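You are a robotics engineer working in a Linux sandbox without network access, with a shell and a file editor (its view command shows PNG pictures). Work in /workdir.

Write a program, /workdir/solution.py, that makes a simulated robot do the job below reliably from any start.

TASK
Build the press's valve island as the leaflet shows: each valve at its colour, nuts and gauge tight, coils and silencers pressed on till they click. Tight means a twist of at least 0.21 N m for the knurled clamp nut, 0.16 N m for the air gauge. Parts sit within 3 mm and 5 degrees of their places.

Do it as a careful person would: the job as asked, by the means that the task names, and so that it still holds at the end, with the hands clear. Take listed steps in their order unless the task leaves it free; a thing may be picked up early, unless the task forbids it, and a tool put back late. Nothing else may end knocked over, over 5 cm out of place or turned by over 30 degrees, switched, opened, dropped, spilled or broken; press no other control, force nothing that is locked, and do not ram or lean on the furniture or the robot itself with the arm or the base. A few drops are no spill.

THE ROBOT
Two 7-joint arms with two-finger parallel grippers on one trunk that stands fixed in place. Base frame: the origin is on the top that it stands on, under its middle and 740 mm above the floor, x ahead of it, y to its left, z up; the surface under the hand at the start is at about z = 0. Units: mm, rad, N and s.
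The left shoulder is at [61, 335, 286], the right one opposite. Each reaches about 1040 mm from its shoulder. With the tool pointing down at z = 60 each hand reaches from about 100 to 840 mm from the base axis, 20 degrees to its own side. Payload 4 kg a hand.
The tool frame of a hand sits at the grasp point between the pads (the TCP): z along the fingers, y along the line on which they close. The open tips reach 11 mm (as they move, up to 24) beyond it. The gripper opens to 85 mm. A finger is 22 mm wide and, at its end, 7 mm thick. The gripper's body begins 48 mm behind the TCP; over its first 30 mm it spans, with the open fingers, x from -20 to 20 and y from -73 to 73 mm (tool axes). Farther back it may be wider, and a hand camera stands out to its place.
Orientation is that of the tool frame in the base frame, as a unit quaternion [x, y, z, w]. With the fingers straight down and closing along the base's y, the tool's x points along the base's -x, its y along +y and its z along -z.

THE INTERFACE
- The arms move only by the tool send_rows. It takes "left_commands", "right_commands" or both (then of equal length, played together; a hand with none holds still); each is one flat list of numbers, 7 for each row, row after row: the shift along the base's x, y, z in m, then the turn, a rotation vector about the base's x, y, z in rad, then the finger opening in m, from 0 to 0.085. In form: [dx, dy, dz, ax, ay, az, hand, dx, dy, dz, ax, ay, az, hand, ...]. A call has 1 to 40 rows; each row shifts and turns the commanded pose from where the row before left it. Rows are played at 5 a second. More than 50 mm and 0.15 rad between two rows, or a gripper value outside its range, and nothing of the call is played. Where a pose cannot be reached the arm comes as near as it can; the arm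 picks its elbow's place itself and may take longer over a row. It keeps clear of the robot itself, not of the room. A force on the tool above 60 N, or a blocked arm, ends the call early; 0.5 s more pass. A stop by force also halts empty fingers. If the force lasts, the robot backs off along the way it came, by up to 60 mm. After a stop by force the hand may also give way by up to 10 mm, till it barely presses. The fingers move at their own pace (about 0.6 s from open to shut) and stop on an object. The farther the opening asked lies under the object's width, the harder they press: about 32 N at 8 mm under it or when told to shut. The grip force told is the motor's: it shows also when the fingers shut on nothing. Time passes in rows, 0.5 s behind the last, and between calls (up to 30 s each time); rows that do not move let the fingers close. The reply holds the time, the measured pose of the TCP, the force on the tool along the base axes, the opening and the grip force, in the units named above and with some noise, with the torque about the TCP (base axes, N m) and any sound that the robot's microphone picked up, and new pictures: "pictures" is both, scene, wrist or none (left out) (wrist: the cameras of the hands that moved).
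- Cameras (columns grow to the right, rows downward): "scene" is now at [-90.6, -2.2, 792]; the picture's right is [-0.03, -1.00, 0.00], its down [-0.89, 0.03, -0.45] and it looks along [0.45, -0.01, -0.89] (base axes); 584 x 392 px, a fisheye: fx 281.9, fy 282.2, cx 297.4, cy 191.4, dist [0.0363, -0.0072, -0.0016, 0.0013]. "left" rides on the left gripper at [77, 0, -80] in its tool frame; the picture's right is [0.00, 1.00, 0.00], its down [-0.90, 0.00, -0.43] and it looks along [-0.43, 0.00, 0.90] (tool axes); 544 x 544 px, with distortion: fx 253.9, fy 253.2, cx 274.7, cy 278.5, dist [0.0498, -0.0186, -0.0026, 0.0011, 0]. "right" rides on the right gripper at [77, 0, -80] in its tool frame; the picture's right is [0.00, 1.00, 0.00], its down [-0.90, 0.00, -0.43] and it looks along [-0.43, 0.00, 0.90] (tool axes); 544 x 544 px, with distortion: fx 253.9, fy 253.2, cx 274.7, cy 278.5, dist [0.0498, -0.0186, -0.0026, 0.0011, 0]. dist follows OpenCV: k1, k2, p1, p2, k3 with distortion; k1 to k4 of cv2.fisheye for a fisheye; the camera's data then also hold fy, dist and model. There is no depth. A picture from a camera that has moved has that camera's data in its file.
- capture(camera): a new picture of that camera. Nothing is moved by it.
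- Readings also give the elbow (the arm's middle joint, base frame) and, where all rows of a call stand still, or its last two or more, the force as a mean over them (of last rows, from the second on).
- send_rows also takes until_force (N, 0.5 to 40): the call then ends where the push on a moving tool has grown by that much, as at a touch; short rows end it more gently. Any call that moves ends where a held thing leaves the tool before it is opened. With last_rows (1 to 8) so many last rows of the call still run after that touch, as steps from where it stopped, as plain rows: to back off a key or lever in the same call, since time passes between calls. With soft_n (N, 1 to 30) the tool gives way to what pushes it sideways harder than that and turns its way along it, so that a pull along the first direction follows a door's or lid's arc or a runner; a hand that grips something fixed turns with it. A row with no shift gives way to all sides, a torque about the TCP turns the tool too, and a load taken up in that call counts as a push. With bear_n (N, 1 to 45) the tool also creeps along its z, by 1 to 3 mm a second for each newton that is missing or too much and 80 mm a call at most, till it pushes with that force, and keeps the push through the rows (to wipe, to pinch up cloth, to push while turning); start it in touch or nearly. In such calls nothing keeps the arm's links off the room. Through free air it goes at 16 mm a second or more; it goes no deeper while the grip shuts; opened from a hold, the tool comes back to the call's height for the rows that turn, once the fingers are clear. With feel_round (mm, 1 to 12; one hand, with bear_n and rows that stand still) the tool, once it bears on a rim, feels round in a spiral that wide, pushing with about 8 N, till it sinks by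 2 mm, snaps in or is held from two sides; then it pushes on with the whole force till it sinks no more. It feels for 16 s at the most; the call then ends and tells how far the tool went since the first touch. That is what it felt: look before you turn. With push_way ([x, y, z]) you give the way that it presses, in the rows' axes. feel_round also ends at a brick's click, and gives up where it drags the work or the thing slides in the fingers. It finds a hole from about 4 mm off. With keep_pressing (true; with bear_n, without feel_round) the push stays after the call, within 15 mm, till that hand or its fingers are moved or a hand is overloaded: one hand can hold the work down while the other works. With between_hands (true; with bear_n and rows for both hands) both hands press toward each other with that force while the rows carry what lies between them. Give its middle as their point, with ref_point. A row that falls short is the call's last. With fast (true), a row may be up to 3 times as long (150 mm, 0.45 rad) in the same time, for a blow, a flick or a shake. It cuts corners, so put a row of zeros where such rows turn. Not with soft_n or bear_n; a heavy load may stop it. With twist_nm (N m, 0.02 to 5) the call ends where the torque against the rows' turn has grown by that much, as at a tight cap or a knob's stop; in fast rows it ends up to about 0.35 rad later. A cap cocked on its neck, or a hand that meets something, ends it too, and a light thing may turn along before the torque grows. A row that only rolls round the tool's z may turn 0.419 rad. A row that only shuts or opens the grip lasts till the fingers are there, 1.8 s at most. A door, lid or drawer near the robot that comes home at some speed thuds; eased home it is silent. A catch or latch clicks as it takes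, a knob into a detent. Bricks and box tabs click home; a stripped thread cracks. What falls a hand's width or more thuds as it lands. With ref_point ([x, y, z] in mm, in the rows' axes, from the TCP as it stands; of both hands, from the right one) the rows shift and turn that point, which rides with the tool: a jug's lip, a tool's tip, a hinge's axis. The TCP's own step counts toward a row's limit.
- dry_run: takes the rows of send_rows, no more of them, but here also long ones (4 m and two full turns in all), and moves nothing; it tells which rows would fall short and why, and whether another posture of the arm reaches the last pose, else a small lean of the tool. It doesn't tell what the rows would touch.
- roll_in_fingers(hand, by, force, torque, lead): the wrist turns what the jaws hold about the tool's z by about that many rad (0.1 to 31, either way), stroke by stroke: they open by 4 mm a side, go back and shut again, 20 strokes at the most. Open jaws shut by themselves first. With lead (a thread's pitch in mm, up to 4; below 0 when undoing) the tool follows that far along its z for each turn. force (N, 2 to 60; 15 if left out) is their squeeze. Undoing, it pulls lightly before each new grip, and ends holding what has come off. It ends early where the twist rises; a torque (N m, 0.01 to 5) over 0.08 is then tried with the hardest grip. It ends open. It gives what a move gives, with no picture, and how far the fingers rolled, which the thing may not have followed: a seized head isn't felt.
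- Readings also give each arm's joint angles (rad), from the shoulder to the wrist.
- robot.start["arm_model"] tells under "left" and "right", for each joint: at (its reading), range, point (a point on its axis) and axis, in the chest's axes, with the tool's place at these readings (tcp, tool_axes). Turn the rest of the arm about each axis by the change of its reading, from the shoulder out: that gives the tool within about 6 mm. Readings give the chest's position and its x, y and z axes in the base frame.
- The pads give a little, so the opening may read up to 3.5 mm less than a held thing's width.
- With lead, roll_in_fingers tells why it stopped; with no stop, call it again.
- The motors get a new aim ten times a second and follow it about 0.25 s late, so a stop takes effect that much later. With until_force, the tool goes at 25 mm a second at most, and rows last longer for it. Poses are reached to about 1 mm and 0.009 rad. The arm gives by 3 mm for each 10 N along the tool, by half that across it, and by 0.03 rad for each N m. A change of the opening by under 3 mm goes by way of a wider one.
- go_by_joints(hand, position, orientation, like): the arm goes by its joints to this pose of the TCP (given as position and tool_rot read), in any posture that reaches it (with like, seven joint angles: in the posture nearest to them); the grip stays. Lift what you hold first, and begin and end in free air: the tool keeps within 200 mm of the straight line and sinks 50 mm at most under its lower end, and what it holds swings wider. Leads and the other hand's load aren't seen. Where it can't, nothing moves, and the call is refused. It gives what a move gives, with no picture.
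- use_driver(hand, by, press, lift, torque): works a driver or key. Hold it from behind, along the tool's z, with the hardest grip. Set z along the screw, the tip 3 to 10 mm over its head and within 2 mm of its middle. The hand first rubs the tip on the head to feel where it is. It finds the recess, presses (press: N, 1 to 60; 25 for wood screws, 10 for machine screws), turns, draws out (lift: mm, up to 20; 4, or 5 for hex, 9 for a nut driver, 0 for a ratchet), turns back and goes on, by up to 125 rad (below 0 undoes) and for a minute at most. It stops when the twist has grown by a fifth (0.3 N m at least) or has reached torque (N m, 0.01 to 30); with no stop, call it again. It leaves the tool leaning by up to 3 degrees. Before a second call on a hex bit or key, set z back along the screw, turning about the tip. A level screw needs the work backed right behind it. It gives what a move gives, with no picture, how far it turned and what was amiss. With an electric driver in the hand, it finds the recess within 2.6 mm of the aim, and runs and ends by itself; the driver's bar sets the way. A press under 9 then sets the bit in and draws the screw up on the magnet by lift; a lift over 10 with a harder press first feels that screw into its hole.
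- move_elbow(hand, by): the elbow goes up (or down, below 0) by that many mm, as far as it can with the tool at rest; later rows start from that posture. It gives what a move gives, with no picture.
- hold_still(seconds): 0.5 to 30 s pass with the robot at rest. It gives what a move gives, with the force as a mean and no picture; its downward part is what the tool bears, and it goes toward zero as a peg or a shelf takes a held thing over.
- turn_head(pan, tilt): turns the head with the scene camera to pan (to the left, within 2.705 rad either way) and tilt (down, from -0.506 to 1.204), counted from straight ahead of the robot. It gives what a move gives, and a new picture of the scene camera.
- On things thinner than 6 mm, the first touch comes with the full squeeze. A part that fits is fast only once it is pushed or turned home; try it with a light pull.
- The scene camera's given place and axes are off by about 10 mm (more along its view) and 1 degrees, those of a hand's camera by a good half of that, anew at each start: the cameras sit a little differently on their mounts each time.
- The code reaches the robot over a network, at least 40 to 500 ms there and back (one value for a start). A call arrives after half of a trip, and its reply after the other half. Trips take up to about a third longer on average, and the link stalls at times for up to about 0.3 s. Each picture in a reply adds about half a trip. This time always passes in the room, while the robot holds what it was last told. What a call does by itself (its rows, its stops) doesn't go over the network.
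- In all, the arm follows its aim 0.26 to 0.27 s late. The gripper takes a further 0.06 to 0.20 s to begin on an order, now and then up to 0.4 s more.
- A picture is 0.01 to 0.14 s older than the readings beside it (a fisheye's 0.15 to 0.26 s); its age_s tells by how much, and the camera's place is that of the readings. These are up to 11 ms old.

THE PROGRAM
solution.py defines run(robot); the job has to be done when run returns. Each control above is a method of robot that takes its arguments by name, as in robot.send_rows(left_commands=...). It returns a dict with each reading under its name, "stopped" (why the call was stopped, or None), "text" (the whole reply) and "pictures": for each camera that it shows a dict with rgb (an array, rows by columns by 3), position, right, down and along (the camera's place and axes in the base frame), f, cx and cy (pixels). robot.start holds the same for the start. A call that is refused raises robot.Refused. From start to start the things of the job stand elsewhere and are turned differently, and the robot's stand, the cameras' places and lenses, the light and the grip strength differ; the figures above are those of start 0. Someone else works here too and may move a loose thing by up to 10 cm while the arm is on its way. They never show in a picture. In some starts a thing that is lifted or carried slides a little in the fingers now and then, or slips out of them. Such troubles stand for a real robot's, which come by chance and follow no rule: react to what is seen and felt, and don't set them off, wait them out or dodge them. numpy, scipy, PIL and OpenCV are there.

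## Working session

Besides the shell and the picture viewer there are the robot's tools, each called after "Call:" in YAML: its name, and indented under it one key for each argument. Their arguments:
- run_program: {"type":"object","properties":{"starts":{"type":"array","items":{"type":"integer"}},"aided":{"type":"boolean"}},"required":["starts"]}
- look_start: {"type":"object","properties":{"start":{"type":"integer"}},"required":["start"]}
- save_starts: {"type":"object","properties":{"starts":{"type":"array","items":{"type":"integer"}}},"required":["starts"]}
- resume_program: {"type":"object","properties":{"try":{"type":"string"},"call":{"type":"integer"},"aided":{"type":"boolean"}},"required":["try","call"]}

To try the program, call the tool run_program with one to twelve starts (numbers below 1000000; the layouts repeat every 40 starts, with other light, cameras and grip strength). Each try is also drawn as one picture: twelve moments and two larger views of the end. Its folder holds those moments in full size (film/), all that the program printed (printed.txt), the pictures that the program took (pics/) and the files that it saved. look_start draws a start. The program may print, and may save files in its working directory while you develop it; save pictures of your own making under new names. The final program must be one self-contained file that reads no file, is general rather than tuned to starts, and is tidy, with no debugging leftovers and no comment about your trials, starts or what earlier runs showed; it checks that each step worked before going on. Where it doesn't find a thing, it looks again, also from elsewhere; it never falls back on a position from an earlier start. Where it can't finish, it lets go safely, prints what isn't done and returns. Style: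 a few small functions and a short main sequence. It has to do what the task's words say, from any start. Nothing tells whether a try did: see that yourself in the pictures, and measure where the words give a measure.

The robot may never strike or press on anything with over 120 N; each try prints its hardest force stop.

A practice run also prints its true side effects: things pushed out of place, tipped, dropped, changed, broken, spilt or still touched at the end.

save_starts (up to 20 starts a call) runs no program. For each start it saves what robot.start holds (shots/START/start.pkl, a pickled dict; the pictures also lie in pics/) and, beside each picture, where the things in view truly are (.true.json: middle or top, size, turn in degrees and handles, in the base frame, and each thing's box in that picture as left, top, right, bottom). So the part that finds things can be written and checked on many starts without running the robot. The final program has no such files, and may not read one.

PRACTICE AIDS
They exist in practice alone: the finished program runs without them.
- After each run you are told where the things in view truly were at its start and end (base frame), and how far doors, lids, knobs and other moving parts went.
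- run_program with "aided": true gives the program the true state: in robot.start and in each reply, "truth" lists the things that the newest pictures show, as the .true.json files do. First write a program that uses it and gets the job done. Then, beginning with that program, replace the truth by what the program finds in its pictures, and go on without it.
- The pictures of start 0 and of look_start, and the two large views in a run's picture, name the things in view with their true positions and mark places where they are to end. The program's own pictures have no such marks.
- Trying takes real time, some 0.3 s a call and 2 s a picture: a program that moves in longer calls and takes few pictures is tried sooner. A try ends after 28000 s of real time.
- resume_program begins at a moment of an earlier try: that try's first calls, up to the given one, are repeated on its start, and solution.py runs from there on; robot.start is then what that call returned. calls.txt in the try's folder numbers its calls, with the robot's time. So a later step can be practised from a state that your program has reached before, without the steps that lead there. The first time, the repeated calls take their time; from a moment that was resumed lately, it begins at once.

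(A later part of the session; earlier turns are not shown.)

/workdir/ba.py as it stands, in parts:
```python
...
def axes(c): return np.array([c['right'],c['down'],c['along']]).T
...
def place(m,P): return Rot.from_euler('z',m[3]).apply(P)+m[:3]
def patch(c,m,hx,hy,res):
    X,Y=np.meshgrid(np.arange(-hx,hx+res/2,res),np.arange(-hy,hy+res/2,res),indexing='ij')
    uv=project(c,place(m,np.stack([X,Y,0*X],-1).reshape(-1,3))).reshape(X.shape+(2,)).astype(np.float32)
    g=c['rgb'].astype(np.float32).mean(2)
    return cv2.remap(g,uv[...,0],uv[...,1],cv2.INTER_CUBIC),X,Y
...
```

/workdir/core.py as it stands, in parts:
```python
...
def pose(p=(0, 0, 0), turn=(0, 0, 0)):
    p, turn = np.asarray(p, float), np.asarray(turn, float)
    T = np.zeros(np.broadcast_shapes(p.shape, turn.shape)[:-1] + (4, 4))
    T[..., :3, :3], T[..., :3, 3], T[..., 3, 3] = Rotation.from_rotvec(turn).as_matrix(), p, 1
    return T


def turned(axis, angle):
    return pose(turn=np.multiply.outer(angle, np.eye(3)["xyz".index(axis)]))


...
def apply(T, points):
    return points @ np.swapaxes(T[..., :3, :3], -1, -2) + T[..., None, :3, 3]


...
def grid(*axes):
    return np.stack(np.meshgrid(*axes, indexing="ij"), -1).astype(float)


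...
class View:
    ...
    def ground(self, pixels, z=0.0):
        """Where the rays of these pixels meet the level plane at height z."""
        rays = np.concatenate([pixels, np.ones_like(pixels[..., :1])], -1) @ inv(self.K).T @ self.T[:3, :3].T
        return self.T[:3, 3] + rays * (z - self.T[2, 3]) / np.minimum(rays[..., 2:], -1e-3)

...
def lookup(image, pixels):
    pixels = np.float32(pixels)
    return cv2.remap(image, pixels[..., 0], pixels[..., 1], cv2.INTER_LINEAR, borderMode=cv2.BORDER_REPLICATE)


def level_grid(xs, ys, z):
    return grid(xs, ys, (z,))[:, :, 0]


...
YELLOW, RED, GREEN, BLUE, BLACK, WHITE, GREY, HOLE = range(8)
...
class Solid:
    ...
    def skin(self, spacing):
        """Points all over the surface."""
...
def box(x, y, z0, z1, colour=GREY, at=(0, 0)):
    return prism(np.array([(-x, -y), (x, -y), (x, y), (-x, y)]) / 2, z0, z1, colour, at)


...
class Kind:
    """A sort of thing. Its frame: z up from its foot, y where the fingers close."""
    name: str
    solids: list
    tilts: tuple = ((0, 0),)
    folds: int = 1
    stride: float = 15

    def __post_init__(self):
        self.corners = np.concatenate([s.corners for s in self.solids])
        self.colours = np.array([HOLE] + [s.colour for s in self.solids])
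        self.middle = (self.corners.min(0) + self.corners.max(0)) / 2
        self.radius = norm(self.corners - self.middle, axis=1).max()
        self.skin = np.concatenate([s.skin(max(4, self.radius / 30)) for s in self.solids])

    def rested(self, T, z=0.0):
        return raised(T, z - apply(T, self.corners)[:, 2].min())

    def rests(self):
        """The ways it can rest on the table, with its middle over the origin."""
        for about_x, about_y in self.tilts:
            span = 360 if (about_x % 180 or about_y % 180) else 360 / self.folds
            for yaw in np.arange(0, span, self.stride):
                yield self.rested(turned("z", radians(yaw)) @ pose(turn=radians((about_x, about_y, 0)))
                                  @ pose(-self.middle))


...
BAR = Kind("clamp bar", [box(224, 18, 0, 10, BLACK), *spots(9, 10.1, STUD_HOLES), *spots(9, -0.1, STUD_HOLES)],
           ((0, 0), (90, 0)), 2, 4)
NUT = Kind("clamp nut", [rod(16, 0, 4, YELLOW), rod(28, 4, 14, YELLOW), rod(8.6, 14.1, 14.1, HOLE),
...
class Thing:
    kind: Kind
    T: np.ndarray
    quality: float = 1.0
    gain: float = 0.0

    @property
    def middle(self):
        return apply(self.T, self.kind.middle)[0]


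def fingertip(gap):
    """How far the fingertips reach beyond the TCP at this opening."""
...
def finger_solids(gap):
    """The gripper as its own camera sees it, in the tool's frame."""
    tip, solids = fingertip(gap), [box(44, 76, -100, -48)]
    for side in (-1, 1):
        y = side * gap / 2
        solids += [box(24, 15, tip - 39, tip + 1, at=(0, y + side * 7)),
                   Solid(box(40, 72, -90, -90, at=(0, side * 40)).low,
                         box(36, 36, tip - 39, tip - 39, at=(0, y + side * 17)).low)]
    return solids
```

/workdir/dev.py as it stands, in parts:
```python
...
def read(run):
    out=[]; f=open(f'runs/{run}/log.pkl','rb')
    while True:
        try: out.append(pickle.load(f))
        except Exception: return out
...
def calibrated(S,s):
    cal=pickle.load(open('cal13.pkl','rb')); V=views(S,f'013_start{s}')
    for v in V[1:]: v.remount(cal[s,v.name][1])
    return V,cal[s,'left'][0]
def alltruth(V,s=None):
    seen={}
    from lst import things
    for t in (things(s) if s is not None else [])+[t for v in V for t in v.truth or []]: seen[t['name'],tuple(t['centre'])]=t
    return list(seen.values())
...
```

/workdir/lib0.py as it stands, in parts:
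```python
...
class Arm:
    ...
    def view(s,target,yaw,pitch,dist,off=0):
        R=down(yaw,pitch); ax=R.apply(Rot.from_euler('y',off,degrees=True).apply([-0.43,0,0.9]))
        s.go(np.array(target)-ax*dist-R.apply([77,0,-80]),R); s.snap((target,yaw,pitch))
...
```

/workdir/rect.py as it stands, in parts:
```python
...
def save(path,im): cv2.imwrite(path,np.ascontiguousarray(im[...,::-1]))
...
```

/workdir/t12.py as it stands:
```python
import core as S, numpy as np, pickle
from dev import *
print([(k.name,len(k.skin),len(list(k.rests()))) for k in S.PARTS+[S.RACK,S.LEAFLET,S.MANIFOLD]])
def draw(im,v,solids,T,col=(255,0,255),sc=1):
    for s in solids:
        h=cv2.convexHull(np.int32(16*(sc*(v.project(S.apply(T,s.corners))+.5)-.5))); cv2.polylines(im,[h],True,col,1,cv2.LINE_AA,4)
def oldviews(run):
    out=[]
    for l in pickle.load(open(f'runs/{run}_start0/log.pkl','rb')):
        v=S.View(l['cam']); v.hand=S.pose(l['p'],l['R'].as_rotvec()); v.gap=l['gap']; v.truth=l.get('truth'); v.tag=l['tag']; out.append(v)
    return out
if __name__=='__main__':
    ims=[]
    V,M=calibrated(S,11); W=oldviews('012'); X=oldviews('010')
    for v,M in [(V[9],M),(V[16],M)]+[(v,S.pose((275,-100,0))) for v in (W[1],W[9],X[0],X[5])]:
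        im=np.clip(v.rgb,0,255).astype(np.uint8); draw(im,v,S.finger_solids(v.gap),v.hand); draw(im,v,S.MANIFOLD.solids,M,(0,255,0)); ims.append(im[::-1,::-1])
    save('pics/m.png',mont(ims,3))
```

View /workdir/pics/m.png

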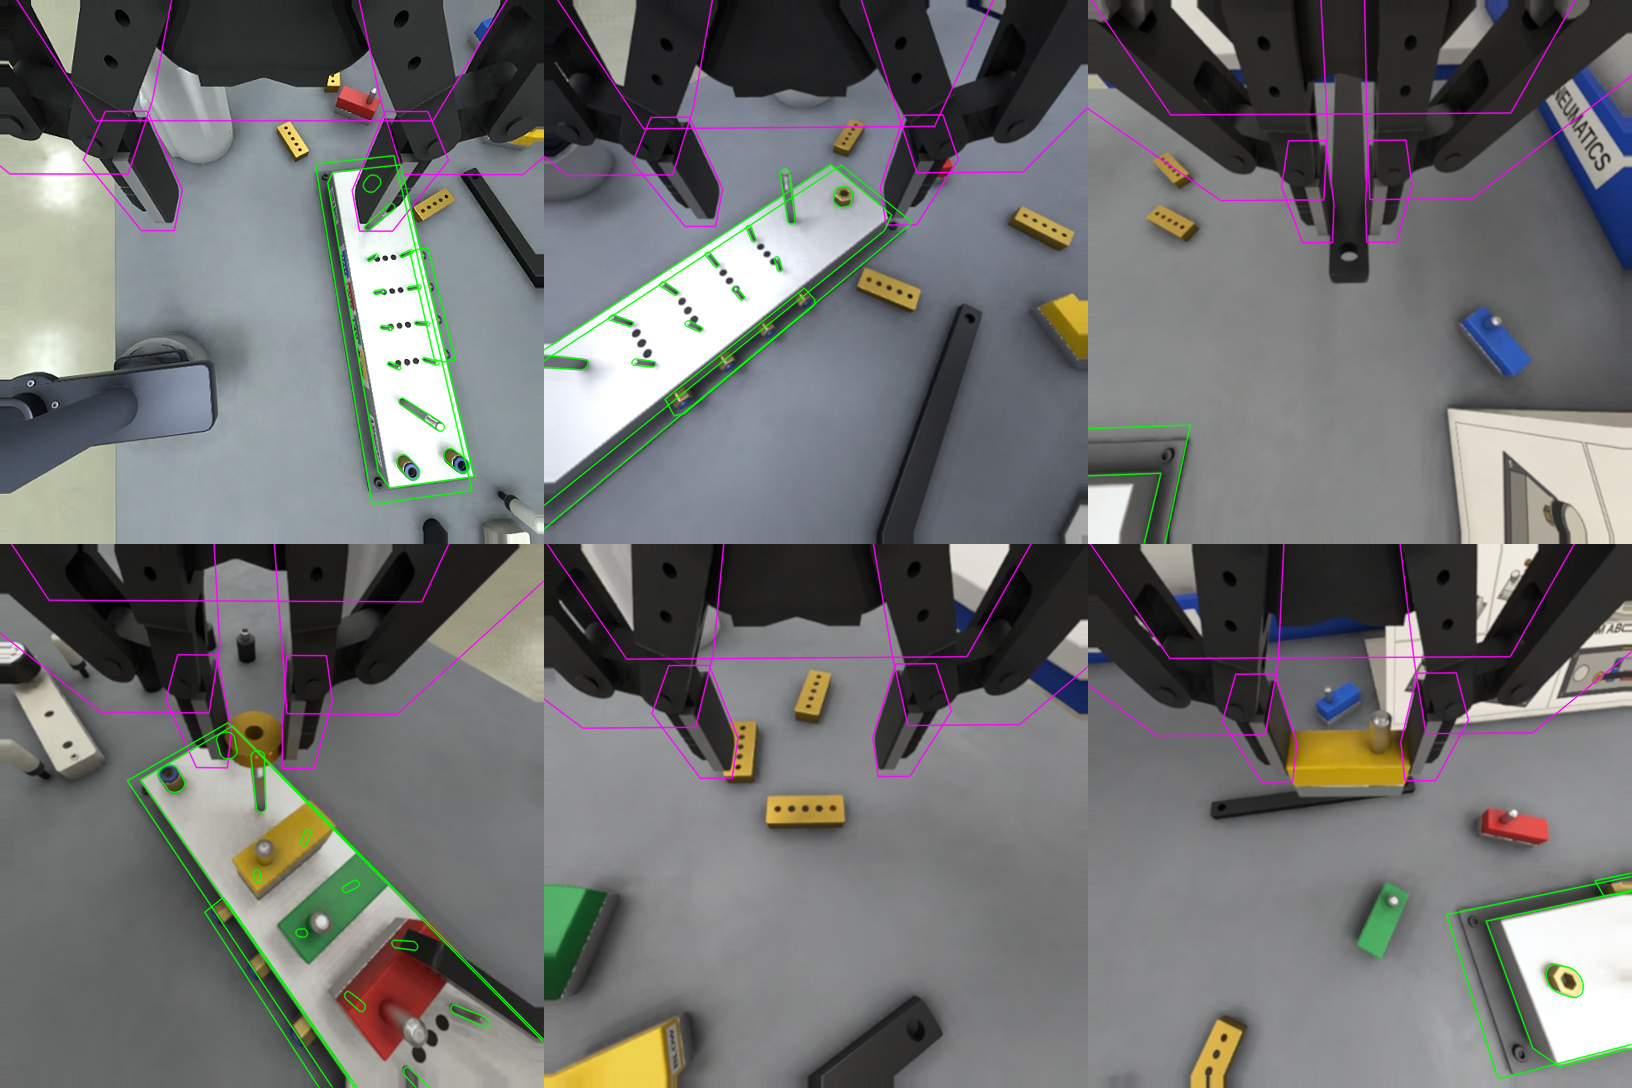

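```bash
cd /workdir; python3 - <<'E'
p='src/d_models.py'; s=open(p).read()
s=s.replace("[box(44, 76, -100, -48)]","[box(44, 76, -100, -58)]")
s=s.replace('''            span = 360 if (about_x % 180 or about_y % 180) else 360 / self.folds
''','''            span = 360 if (about_x % 180 or about_y % 180) and not self.even else 360 / self.folds
''').replace("    stride: float = 15\n","    stride: float = 15\n    even: bool = False\n").replace("((0, 0), (90, 0)), 2, 4)","((0, 0), (90, 0)), 2, 4, even=True)")
open(p,'w').write(s)
E
cat > src/e_see.py <<'E'


# ---------------------------------------------------------------- recognising things

BENCH = ((-370, -670), (470, 670))
GRAIN = 1.5


def paint(canvas, solids, T, view, project=None):
    """Fills each solid's outline with its number, the far ones first."""
    eye = (inv(T) @ view.T)[2, 3]
    for number, solid in sorted(enumerate(solids, 1), key=lambda s: -abs(s[1].middle[2] - eye)):
        pixels = (project or view.project)(apply(T, solid.corners))
        cv2.fillConvexPoly(canvas, cv2.convexHull(np.int32(16 * np.clip(pixels, -3e4, 3e4))), number, shift=4)
    return canvas


def silhouette(view, solids, T, margin):
    canvas = paint(np.zeros(view.grey.shape, np.uint8), solids, T, view)
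    return cv2.dilate(canvas, np.ones((2 * margin + 1,) * 2)) > 0


def on_bench(manifold, points, margin=0):
    local = apply(inv(manifold), points)[..., :2]
    return ((local > np.add(BENCH[0], margin)) & (local < np.subtract(BENCH[1], margin))).all(-1)


def bare_table(view, free):
    """The colour that the empty table would have at each pixel."""
    small, free = view.rgb[2::4, 2::4].clip(1), free[2::4, 2::4]
    table = np.median(small[free] if free.sum() > 200 else small, axis=0 if free.sum() > 200 else (0, 1)) + 0 * small
    for sigma in (14, 9, 6):
        ratio = np.log(small / table)
        alike = np.float32(free & (abs(ratio.mean(2)) < 0.22) & (np.ptp(ratio, axis=2) < 0.12))[..., None]
        sums = cv2.GaussianBlur(np.dstack([small * alike, alike]), (0, 0), sigma)
        table = (sums[..., :3] + 0.02 * table) / (sums[..., 3:] + 0.02)
    return cv2.resize(table, view.grey.shape[::-1])


def read_colours(view, manifold, fixtures):
    """Adds to a view how much each pixel looks like each colour (-1 to 1), judged against the table's grey."""
    pixels = grid(*map(np.arange, view.grey.shape))[..., ::-1]
    view.hidden = np.zeros(view.grey.shape, bool)
    if view.hand is not None:
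        view.hidden = silhouette(view, finger_solids(view.gap), view.hand, 2)
    view.free = on_bench(manifold, view.ground(pixels)) & ~view.hidden
    for thing in fixtures:
        view.free &= ~silhouette(view, thing.kind.solids, thing.T, 2)
    view.tone = view.rgb / bare_table(view, view.free)
    r, g, b = np.moveaxis(cv2.GaussianBlur(view.tone, (0, 0), 0.6), 2, 0)

    def excess(more, less):
        return (more - less) / (more + less + 0.25)

    hues = np.dstack([np.minimum(excess(g, b) - 0.15, excess(r, b) - 0.2), excess(r, 1.4 * np.maximum(g, b)) - 0.1,
                      excess(g, np.maximum(r, b)) - 0.13, excess(b, np.maximum(r, g)) - 0.13]) / 0.08
    hues[..., RED] = np.minimum(hues[..., RED], -hues[..., YELLOW])
    plain, level = -hues.max(2), (r + g + b) / 3
    greys = [np.minimum((0.68 - level) / 0.14, plain), np.minimum((level - 1.17) / 0.17, plain), np.minimum(plain, 0)]
    view.colours = np.dstack([hues, *greys, 0 * level]).clip(-1, 1) * ~view.hidden[..., None]
    return view


def outline(view, kind, T):
    """Points on the edges that the thing would show, their outward directions, and the colours in and outside."""
    labels = paint(np.zeros(view.grey.shape, np.uint8), kind.solids, T, view)
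    found = []
    for number, solid in enumerate(kind.solids, 1):
        corners = view.project(apply(T, solid.corners))
        ring = cv2.convexHull(np.float32(corners), returnPoints=False)[:, 0]
        ring = np.r_[ring, ring[0]]
        sides = np.diff(corners[ring], axis=0)
        run = np.r_[0, np.cumsum(norm(sides, axis=1))]
        at = np.arange(0.5, run[-1], max(2, run[-1] / 200))
        points = np.stack([np.interp(at, run, c) for c in solid.corners[ring].T], 1)
        normals = sides[np.searchsorted(run, at) - 1] @ [[0, -1], [1, 0]]
        found.append(np.c_[points, normals / norm(normals, axis=1, keepdims=True), np.full(len(at), number)])
    found = np.concatenate(found)
    pixels = view.project(apply(T, found[:, :3]))
    framed = ((pixels > 4) & (pixels < np.subtract(labels.shape[::-1], 5))).all(1)
    found, pixels = found[framed], pixels[framed]
    inner, outer = (tuple(np.int32(np.round(pixels + d * found[:, 3:5])).T[::-1]) for d in (-0.7, 1.8))
    colours = kind.colours[np.c_[labels[inner], labels[outer]]]
    telling = (labels[inner] == found[:, 5]) & (colours[:, 0] != colours[:, 1]) & (colours.min(1) < GREY)
    keep = telling & ~view.hidden[outer] & ~view.hidden[inner]
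    return found[keep, :3], found[keep, 3:5], colours[keep], keep.sum() / max(telling.sum() + (~framed).sum(), 1)


def edge_strength(view, pixels, normals, colours, offsets):
    """Along each normal, how clearly an edge between the two colours lies at each offset (0 to 1)."""
    def across(image, half):
        return (lookup(image, pixels[:, None] + normals[:, None] * (offsets[:, None] + half))
                - lookup(image, pixels[:, None] + normals[:, None] * (offsets[:, None] - half)))

    slope = norm(across(view.tone, 0.7), axis=2)
    peak = cv2.dilate(slope, np.ones((1, 7))) + 1e-6
    change = np.take_along_axis(across(view.colours, 1.6), colours[:, None], 2)
    fitting = (change[..., 1] - change[..., 0]).clip(0, 1)
    return (slope / peak) ** 4 * peak ** 2 / (peak ** 2 + 0.15 ** 2) * (0.3 + 0.7 * fitting)


def refine(view, kind, start, freedom, axes=np.eye(4), reach=5.0):
    """Moves a pose till the thing's edges lie on the picture's.

    freedom: how far it may be off (mm, rad), along and about the given axes."""
    frame = pose(apply(start, kind.middle)[0])
    frame[:3, :3] = axes[:3, :3]
    offsets = np.arange(-reach - 2, reach + 2.1, 0.5)
    x = np.zeros(6)

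    def moved(x):
        return frame @ pose(x[..., :3] * freedom[:3], x[..., 3:] * freedom[3:]) @ inv(frame) @ start

    for spread in np.geomspace(0.7 * reach, 0.9, 4):
        points, normals, colours, _ = outline(view, kind, moved(x))
        if len(points) < 8:
            break
        pixels = view.project(apply(moved(x), points))
        slopes = ((view.project(apply(moved(x + 0.01 * np.eye(6)), points)) - pixels) * normals).sum(2).T / 0.01
        strength, change = edge_strength(view, pixels, normals, colours, offsets) ** 2, np.zeros(6)
        for _ in range(6):
            pull = strength * np.exp(-0.5 * ((offsets - (slopes @ change)[:, None]) / spread) ** 2)
            total = pull.sum(1) + 1e-9
            weighted = slopes.T * total / (total + 0.3) / spread ** 2
            change = np.linalg.solve(weighted @ slopes + np.eye(6), weighted @ (pull @ offsets / total) - x)
        x += change
    return moved(x)


def judge(view, kind, T):
    """The thing at this pose, with how well the picture agrees (0 to 1) and how much of it that explains (mm2)."""
    points, normals, colours, shown = outline(view, kind, T)
    if len(points) < 8:
        return Thing(kind, T, 0.0)
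    edges = edge_strength(view, view.project(apply(T, points)), normals, colours, np.arange(-2.5, 2.6, 0.5))
    edges = np.minimum(edges[:, 3:8].max(1) / 0.35, 1)
    labels = paint(np.zeros(view.grey.shape, np.uint8), kind.solids, T, view)
    rows, columns = np.nonzero((labels > 0) & ~view.hidden)
    expected = kind.colours[labels[rows, columns]]
    agree = view.colours[rows, columns, expected]
    mm = norm(apply(T, kind.middle)[0] - view.T[:3, 3]) / view.K[0, 0]
    gain = agree.sum() * mm ** 2 + 8 * mm * (2 * edges - 1).sum()
    quality = edges.mean() * np.clip(0.5 + agree.sum() / max((expected < GREY).sum(), 1), 0, 1)
    return Thing(kind, T, quality, gain, shown)


ON_TABLE = np.array([6, 6, 0, 0, 0, 0.3])


class Plan:
    """A view's colours laid out on a level plane, as if seen from above."""

    def __init__(self, view, centre, reach, mask, z=0.0):
        self.view, self.z, self.corner = view, z, np.subtract(centre[:2], reach)
        points = level_grid(*(c + np.arange(0, 2 * reach, GRAIN) for c in self.corner), z)
        pixels = view.project(points)
        framed = ((pixels > 1) & (pixels < np.subtract(mask.shape[::-1], 2))).all(-1)
        self.colours = lookup(view.colours * mask[..., None], pixels) * framed[..., None]

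    def project(self, points):
        eye = self.view.T[:3, 3]
        flat = eye + (points - eye) * (eye[2] - self.z) / np.maximum(eye[2] - points[:, 2:], 20)
        return (flat[:, :2] - self.corner)[:, ::-1] / GRAIN

    def patches(self, colours):
        """Colour, middle and length of each patch of these colours, the largest first."""
        found = []
        for colour in colours:
            mask = np.uint8(cv2.GaussianBlur(self.colours[..., colour], (0, 0), 1.0) > 0.25)
            _, _, stats, middles = cv2.connectedComponentsWithStats(mask)
            for (*_, width, height, area), middle in zip(stats[1:], middles[1:]):
                if 70 < area * GRAIN ** 2 < 14000:
                    found.append((area, colour, self.corner + middle[::-1] * GRAIN, GRAIN * np.hypot(width, height)))
        return [patch[1:] for patch in sorted(found, key=lambda patch: -patch[0])]

    def slide(self, kind, T, reach):
        """Score and pose of the thing where, shifted by up to reach, it covers its colours best."""
        pixels = self.project(apply(T, kind.corners))
        low, margin = np.int32(pixels.min(0)), int(reach / GRAIN)
        size = np.minimum(np.int32(pixels.max(0)) + 2 - low, 250)
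        shape = paint(np.zeros(size[::-1], np.uint8), kind.solids, T, self.view, lambda p: self.project(p) - low)
        shift = np.float32([[1, 0, margin - low[0]], [0, 1, margin - low[1]]])
        used = np.unique(kind.colours)[:-1]
        window = cv2.warpAffine(self.colours, shift, size + 2 * margin, flags=cv2.INTER_NEAREST)[..., used]
        scores = cv2.matchTemplate(window, np.float32(kind.colours[shape][..., None] == used), cv2.TM_CCORR)
        best = np.unravel_index(scores.argmax(), scores.shape)
        return scores.max(), pose((*(np.array(best) - margin) * GRAIN, 0)) @ T

    def explain(self, kinds, at, length):
        """The thing that best explains the patch at this place."""
        guesses = []
        for kind in kinds:
            for rest in kind.resting:
                T = pose((*at, self.z)) @ rest
                T[:2, 3] += at - self.corner - self.project(apply(T, kind.middle))[0, ::-1] * GRAIN
                guesses.append((*self.slide(kind, T, min(12 + abs(length / 2 - kind.radius), 70)), kind))
        tried = []
        for score, T, kind in sorted(guesses, key=lambda guess: -guess[0]):
            if score <= 0 or len(tried) == 7:
                break
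            if not any(k is kind and kind.angle(other, T) < radians(50) for k, other in tried):
                tried.append((kind, T))
        things = [judge(self.view, kind, refine(self.view, kind, T, ON_TABLE, reach=4)) for kind, T in tried]
        return max(things, key=lambda t: t.gain * (1.1 if t.upright else 1), default=None)

    def erase(self, thing):
        shape = paint(np.zeros(self.colours.shape[:2], np.uint8), thing.kind.solids, thing.T, self.view, self.project)
        taken = cv2.dilate(shape, np.ones((5, 5))) > 0
        self.colours[taken] = np.minimum(self.colours[taken], 0)

    def things(self, kinds):
        """All things of these kinds that the plan shows."""
        found, tried = [], []
        while True:
            patches = [(colour, at, length) for colour, at, length in self.patches({k.colour for k in kinds})
                       if not any(colour == c and norm(at - p) < 5 for c, p in tried)]
            if not patches or len(tried) > 60:
                return found
            colour, at, length = patches[0]
            tried.append((colour, at))
            thing = self.explain([k for k in kinds if k.colour == colour and length > 0.6 * k.radius], at, length)
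            if thing and thing.quality > 0.5 and thing.gain > 0:
                found.append(thing)
                self.erase(thing)
E
python3 - <<'E'
p='/workdir/src/d_models.py'; s=open(p).read()
s=s.replace('''        self.skin = np.concatenate([s.skin(max(4, self.radius / 30)) for s in self.solids])
''','''        self.skin = np.concatenate([s.skin(max(4, self.radius / 30)) for s in self.solids])
        self.colour = max((s for s in self.solids if s.colour < GREY), key=lambda s: np.ptp(s.corners, axis=0).prod()).colour
        self.resting = list(self.rests())
        self.twins = turned("z", np.arange(self.folds) * 2 * pi / self.folds)
        if self.even:
            flip = pose(self.middle) @ turned("x", pi) @ pose(-self.middle)
            self.twins = np.r_[self.twins, self.twins @ flip]

    def angle(self, a, b):
        """The least turn between two poses, seeing that some turns leave the thing as it was."""
        cosines = (np.einsum("ij,nij->n", a[:3, :3], (b @ self.twins)[:, :3, :3]) - 1) / 2
        return np.arccos(min(cosines.max(), 1))
''').replace('''    gain: float = 0.0

''','''    gain: float = 0.0
    shown: float = 1.0

    @property
    def upright(self):
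        return (self.T @ self.kind.twins)[:, 2, 2].max() > 0.95

''')
open(p,'w').write(s)
E
cat > t13.py <<'E'
import core as S, numpy as np, pickle, time, sys
from dev import *
from t12 import draw
np.set_printoptions(suppress=True,linewidth=200)
s=int(sys.argv[1]); V,M=calibrated(S,s); TR=alltruth(V,s); ims=[]
def match(t):
    m=min(TR,key=lambda u:np.linalg.norm(np.array(u['centre'])-t.middle)); return m,t.middle-m['centre']
for i in map(int,sys.argv[2:]):
    v=V[i]; t0=time.time(); S.read_colours(v,M,[S.Thing(S.MANIFOLD,M)]); t1=time.time()
    P=S.Plan(v,v.T[:3,3],420,v.free); F=P.things(S.PARTS+[S.RACK]); print('view',i,round(t1-t0,2),round(time.time()-t1,2))
    im=np.clip(v.rgb,0,255).astype(np.uint8)
    for t in F:
        m,d=match(t); ok=t.kind.name.split()[-1] in m['name'] and np.linalg.norm(d)<10
        yaw=np.degrees(np.arctan2(t.T[1,0],t.T[0,0]))
        print('  ' if ok else ' !',t.kind.name,t.middle.round(),'q%.2f g%.0f s%.2f'%(t.quality,t.gain,t.shown),'up' if t.upright else 'TILT',d.round(1) if ok else m['name'],'dyaw %.1f'%((yaw-m['yaw']+180)%360-180) if t.kind.folds<3 else '')
        draw(im,v,t.kind.solids,t.T)
    c=v.colours.clip(0,1); pal=np.array([[255,220,0],[255,0,0],[0,255,0],[0,0,255],[-90,-90,-90],[160,160,160]])
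    ims+=[im[::-1,::-1],np.clip(90+c[...,:6]@pal-40*~v.free[...,None],0,255).astype(np.uint8)[::-1,::-1]]
save('pics/m.png',mont(ims,4))
E
cat > build.sh <<'E'
cd /workdir; cat src/[a-s]_*.py > core.py; cat core.py src/z_dbg.py > solution.py
E
mv src/t_cal.py old_t_cal.py; sh build.sh; python3 t13.py 11 3 4 13 14
```

```text
[('throttle plate', 543, 48), ('red valve', 1098, 144), ('green valve', 1098, 144), ('blue valve', 1098, 144), ('yellow valve', 1098, 144), ('clamp bar', 1346, 90), ('clamp nut', 338, 26), ('coil', 334, 26), ('silencer', 310, 26), ('air gauge', 903, 26), ('rack', 2226, 36), ('leaflet', 6466, 24), ('manifold', 6732, 24)]
view 3 0.29 10.59
   clamp bar [464. 120.   5.] q0.97 g5015 s1.00 up [-1.6  0.3  0.1] dyaw -0.4
   yellow valve [496. 272.  24.] q0.96 g1761 s1.00 up [-1.9  2.5  0. ] dyaw -0.7
   throttle plate [363. 180.   6.] q0.86 g1639 s0.82 up [-4.3 -0.3  0.1] dyaw 179.8
   red valve [288. 342.  24.] q0.97 g1916 s1.00 up [-1.2  1.3 -0. ] dyaw -0.1
   throttle plate [189. 301.   6.] q0.92 g2136 s1.00 up [-0.9 -0.1  0.1] dyaw 0.6
   blue valve [513. 432.  24.] q0.92 g1730 s1.00 up [-1.8  0.6  0. ] dyaw 0.7
   throttle plate [425. 358.   6.] q0.95 g1780 s1.00 up [-1.7  0.5  0.1] dyaw -179.6
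   green valve [297. 536.  24.] q0.97 g2490 s1.00 up [0.3 0.2 0. ] dyaw -0.6
 ! silencer [644. 169.  24.] q0.58 g699 s1.00 up yellow valve 
 ! silencer [639. 125.   8.] q0.58 g602 s1.00 TILT black clamp bar 
 ! coil [623. 150.  11.] q0.78 g710 s1.00 TILT black clamp bar 
 ! silencer [570. 149.   8.] q0.71 g668 s1.00 TILT black clamp bar 
 ! rack [644. 227.   9.] q0.61 g6252 s0.85 up yellow valve dyaw 170.8
 ! rack [678. 115.   9.] q0.52 g5804 s1.00 up black clamp bar dyaw -95.7
 ! silencer [622. 187.   8.] q0.51 g394 s1.00 TILT yellow valve 
view 4 0.15 8.53
   clamp bar [466. 121.   5.] q0.94 g6287 s1.00 up [-0.2  0.5  0.1] dyaw -0.4
   throttle plate [190. 302.   6.] q0.95 g2971 s1.00 up [-0.4  0.6  0.1] dyaw 0.7
   throttle plate [265. 410.   6.] q0.97 g4550 s1.00 up [-0.4  0.5  0.1] dyaw 179.8
   yellow valve [497. 271.  24.] q0.97 g3102 s1.00 up [-0.8  0.7  0. ] dyaw -0.5
   red valve [289. 341.  24.] q0.96 g2986 s1.00 up [-0.4  0.5 -0. ] dyaw -0.1
   throttle plate [426. 358.   6.] q0.97 g3796 s1.00 up [-0.9  0.2  0.1] dyaw -179.6
 ! yellow valve [379. 192.  28.] q0.67 g520 s1.00 TILT throttle plate dyaw 87.1
 ! silencer [701. 164.  24.] q0.56 g1216 s1.00 up yellow valve 
 ! silencer [627. 145.   8.] q0.50 g1041 s1.00 TILT black clamp bar 
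view 13 0.13 3.87
 ! rack [ 354. -279.    9.] q0.95 g6676 s1.00 up black coil dyaw 125.0
 ! air gauge [ 305. -324.   20.] q0.87 g1469 s1.00 TILT black coil 
   coil [ 128. -269.   16.] q0.97 g1538 s1.00 up [-2.6  2.   0. ] 
   coil [ 157. -335.   16.] q1.00 g1451 s1.00 up [-1.9  1.3  0. ] 
   clamp nut [ 473. -309.    7.] q0.94 g913 s1.00 up [-0.2  2.5  0.1] 
   coil [ 275. -244.   16.] q1.00 g1027 s1.00 up [-1.5  1.6  0. ] 
   clamp nut [ 484. -135.    7.] q0.97 g875 s1.00 up [-0.8  0.4  0.1] 
 ! coil [ 296. -331.   11.] q0.84 g1033 s1.00 TILT black coil 
view 14 0.18 11.67
 ! rack [ 353. -285.    9.] q0.99 g10179 s1.00 up black coil dyaw 124.9
   clamp bar [466. 120.   5.] q0.95 g2188 s0.36 up [-0.2 -0.   0.1] dyaw -0.5
 ! air gauge [ 305. -324.   20.] q0.85 g1905 s1.00 TILT black coil 
   coil [ 157. -337.   16.] q0.98 g1689 s1.00 up [-2.2 -0.6  0. ] 
   coil [ 128. -271.   16.] q0.97 g1395 s1.00 up [-3.  -0.2  0. ] 
   clamp nut [ 484. -134.    7.] q0.96 g1100 s1.00 up [-0.7  0.9  0.1] 
   clamp nut [ 472. -311.    7.] q0.99 g1653 s1.00 up [-0.8 -0.2  0.1] 
   coil [ 274. -246.   16.] q0.93 g815 s1.00 up [-1.7 -0.2  0. ] 
   coil [ 280. -195.   16.] q0.94 g666 s1.00 up [-1.3  0.2  0. ] 
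   throttle plate [367. 181.   6.] q0.83 g1622 s1.00 up [0.1 1.4 0.1] dyaw 179.7
 ! silencer [619. -96.   8.] q0.55 g678 s1.00 TILT knurled clamp nut 
 ! silencer [589. 113.   8.] q0.62 g865 s1.00 TILT black clamp bar 
 ! silencer [629.  25.  24.] q0.55 g728 s1.00 up black clamp bar /workdir/core.py:239: RuntimeWarning: invalid value encountered in arccos
  return np.arccos(min(cosines.max(), 1))
```

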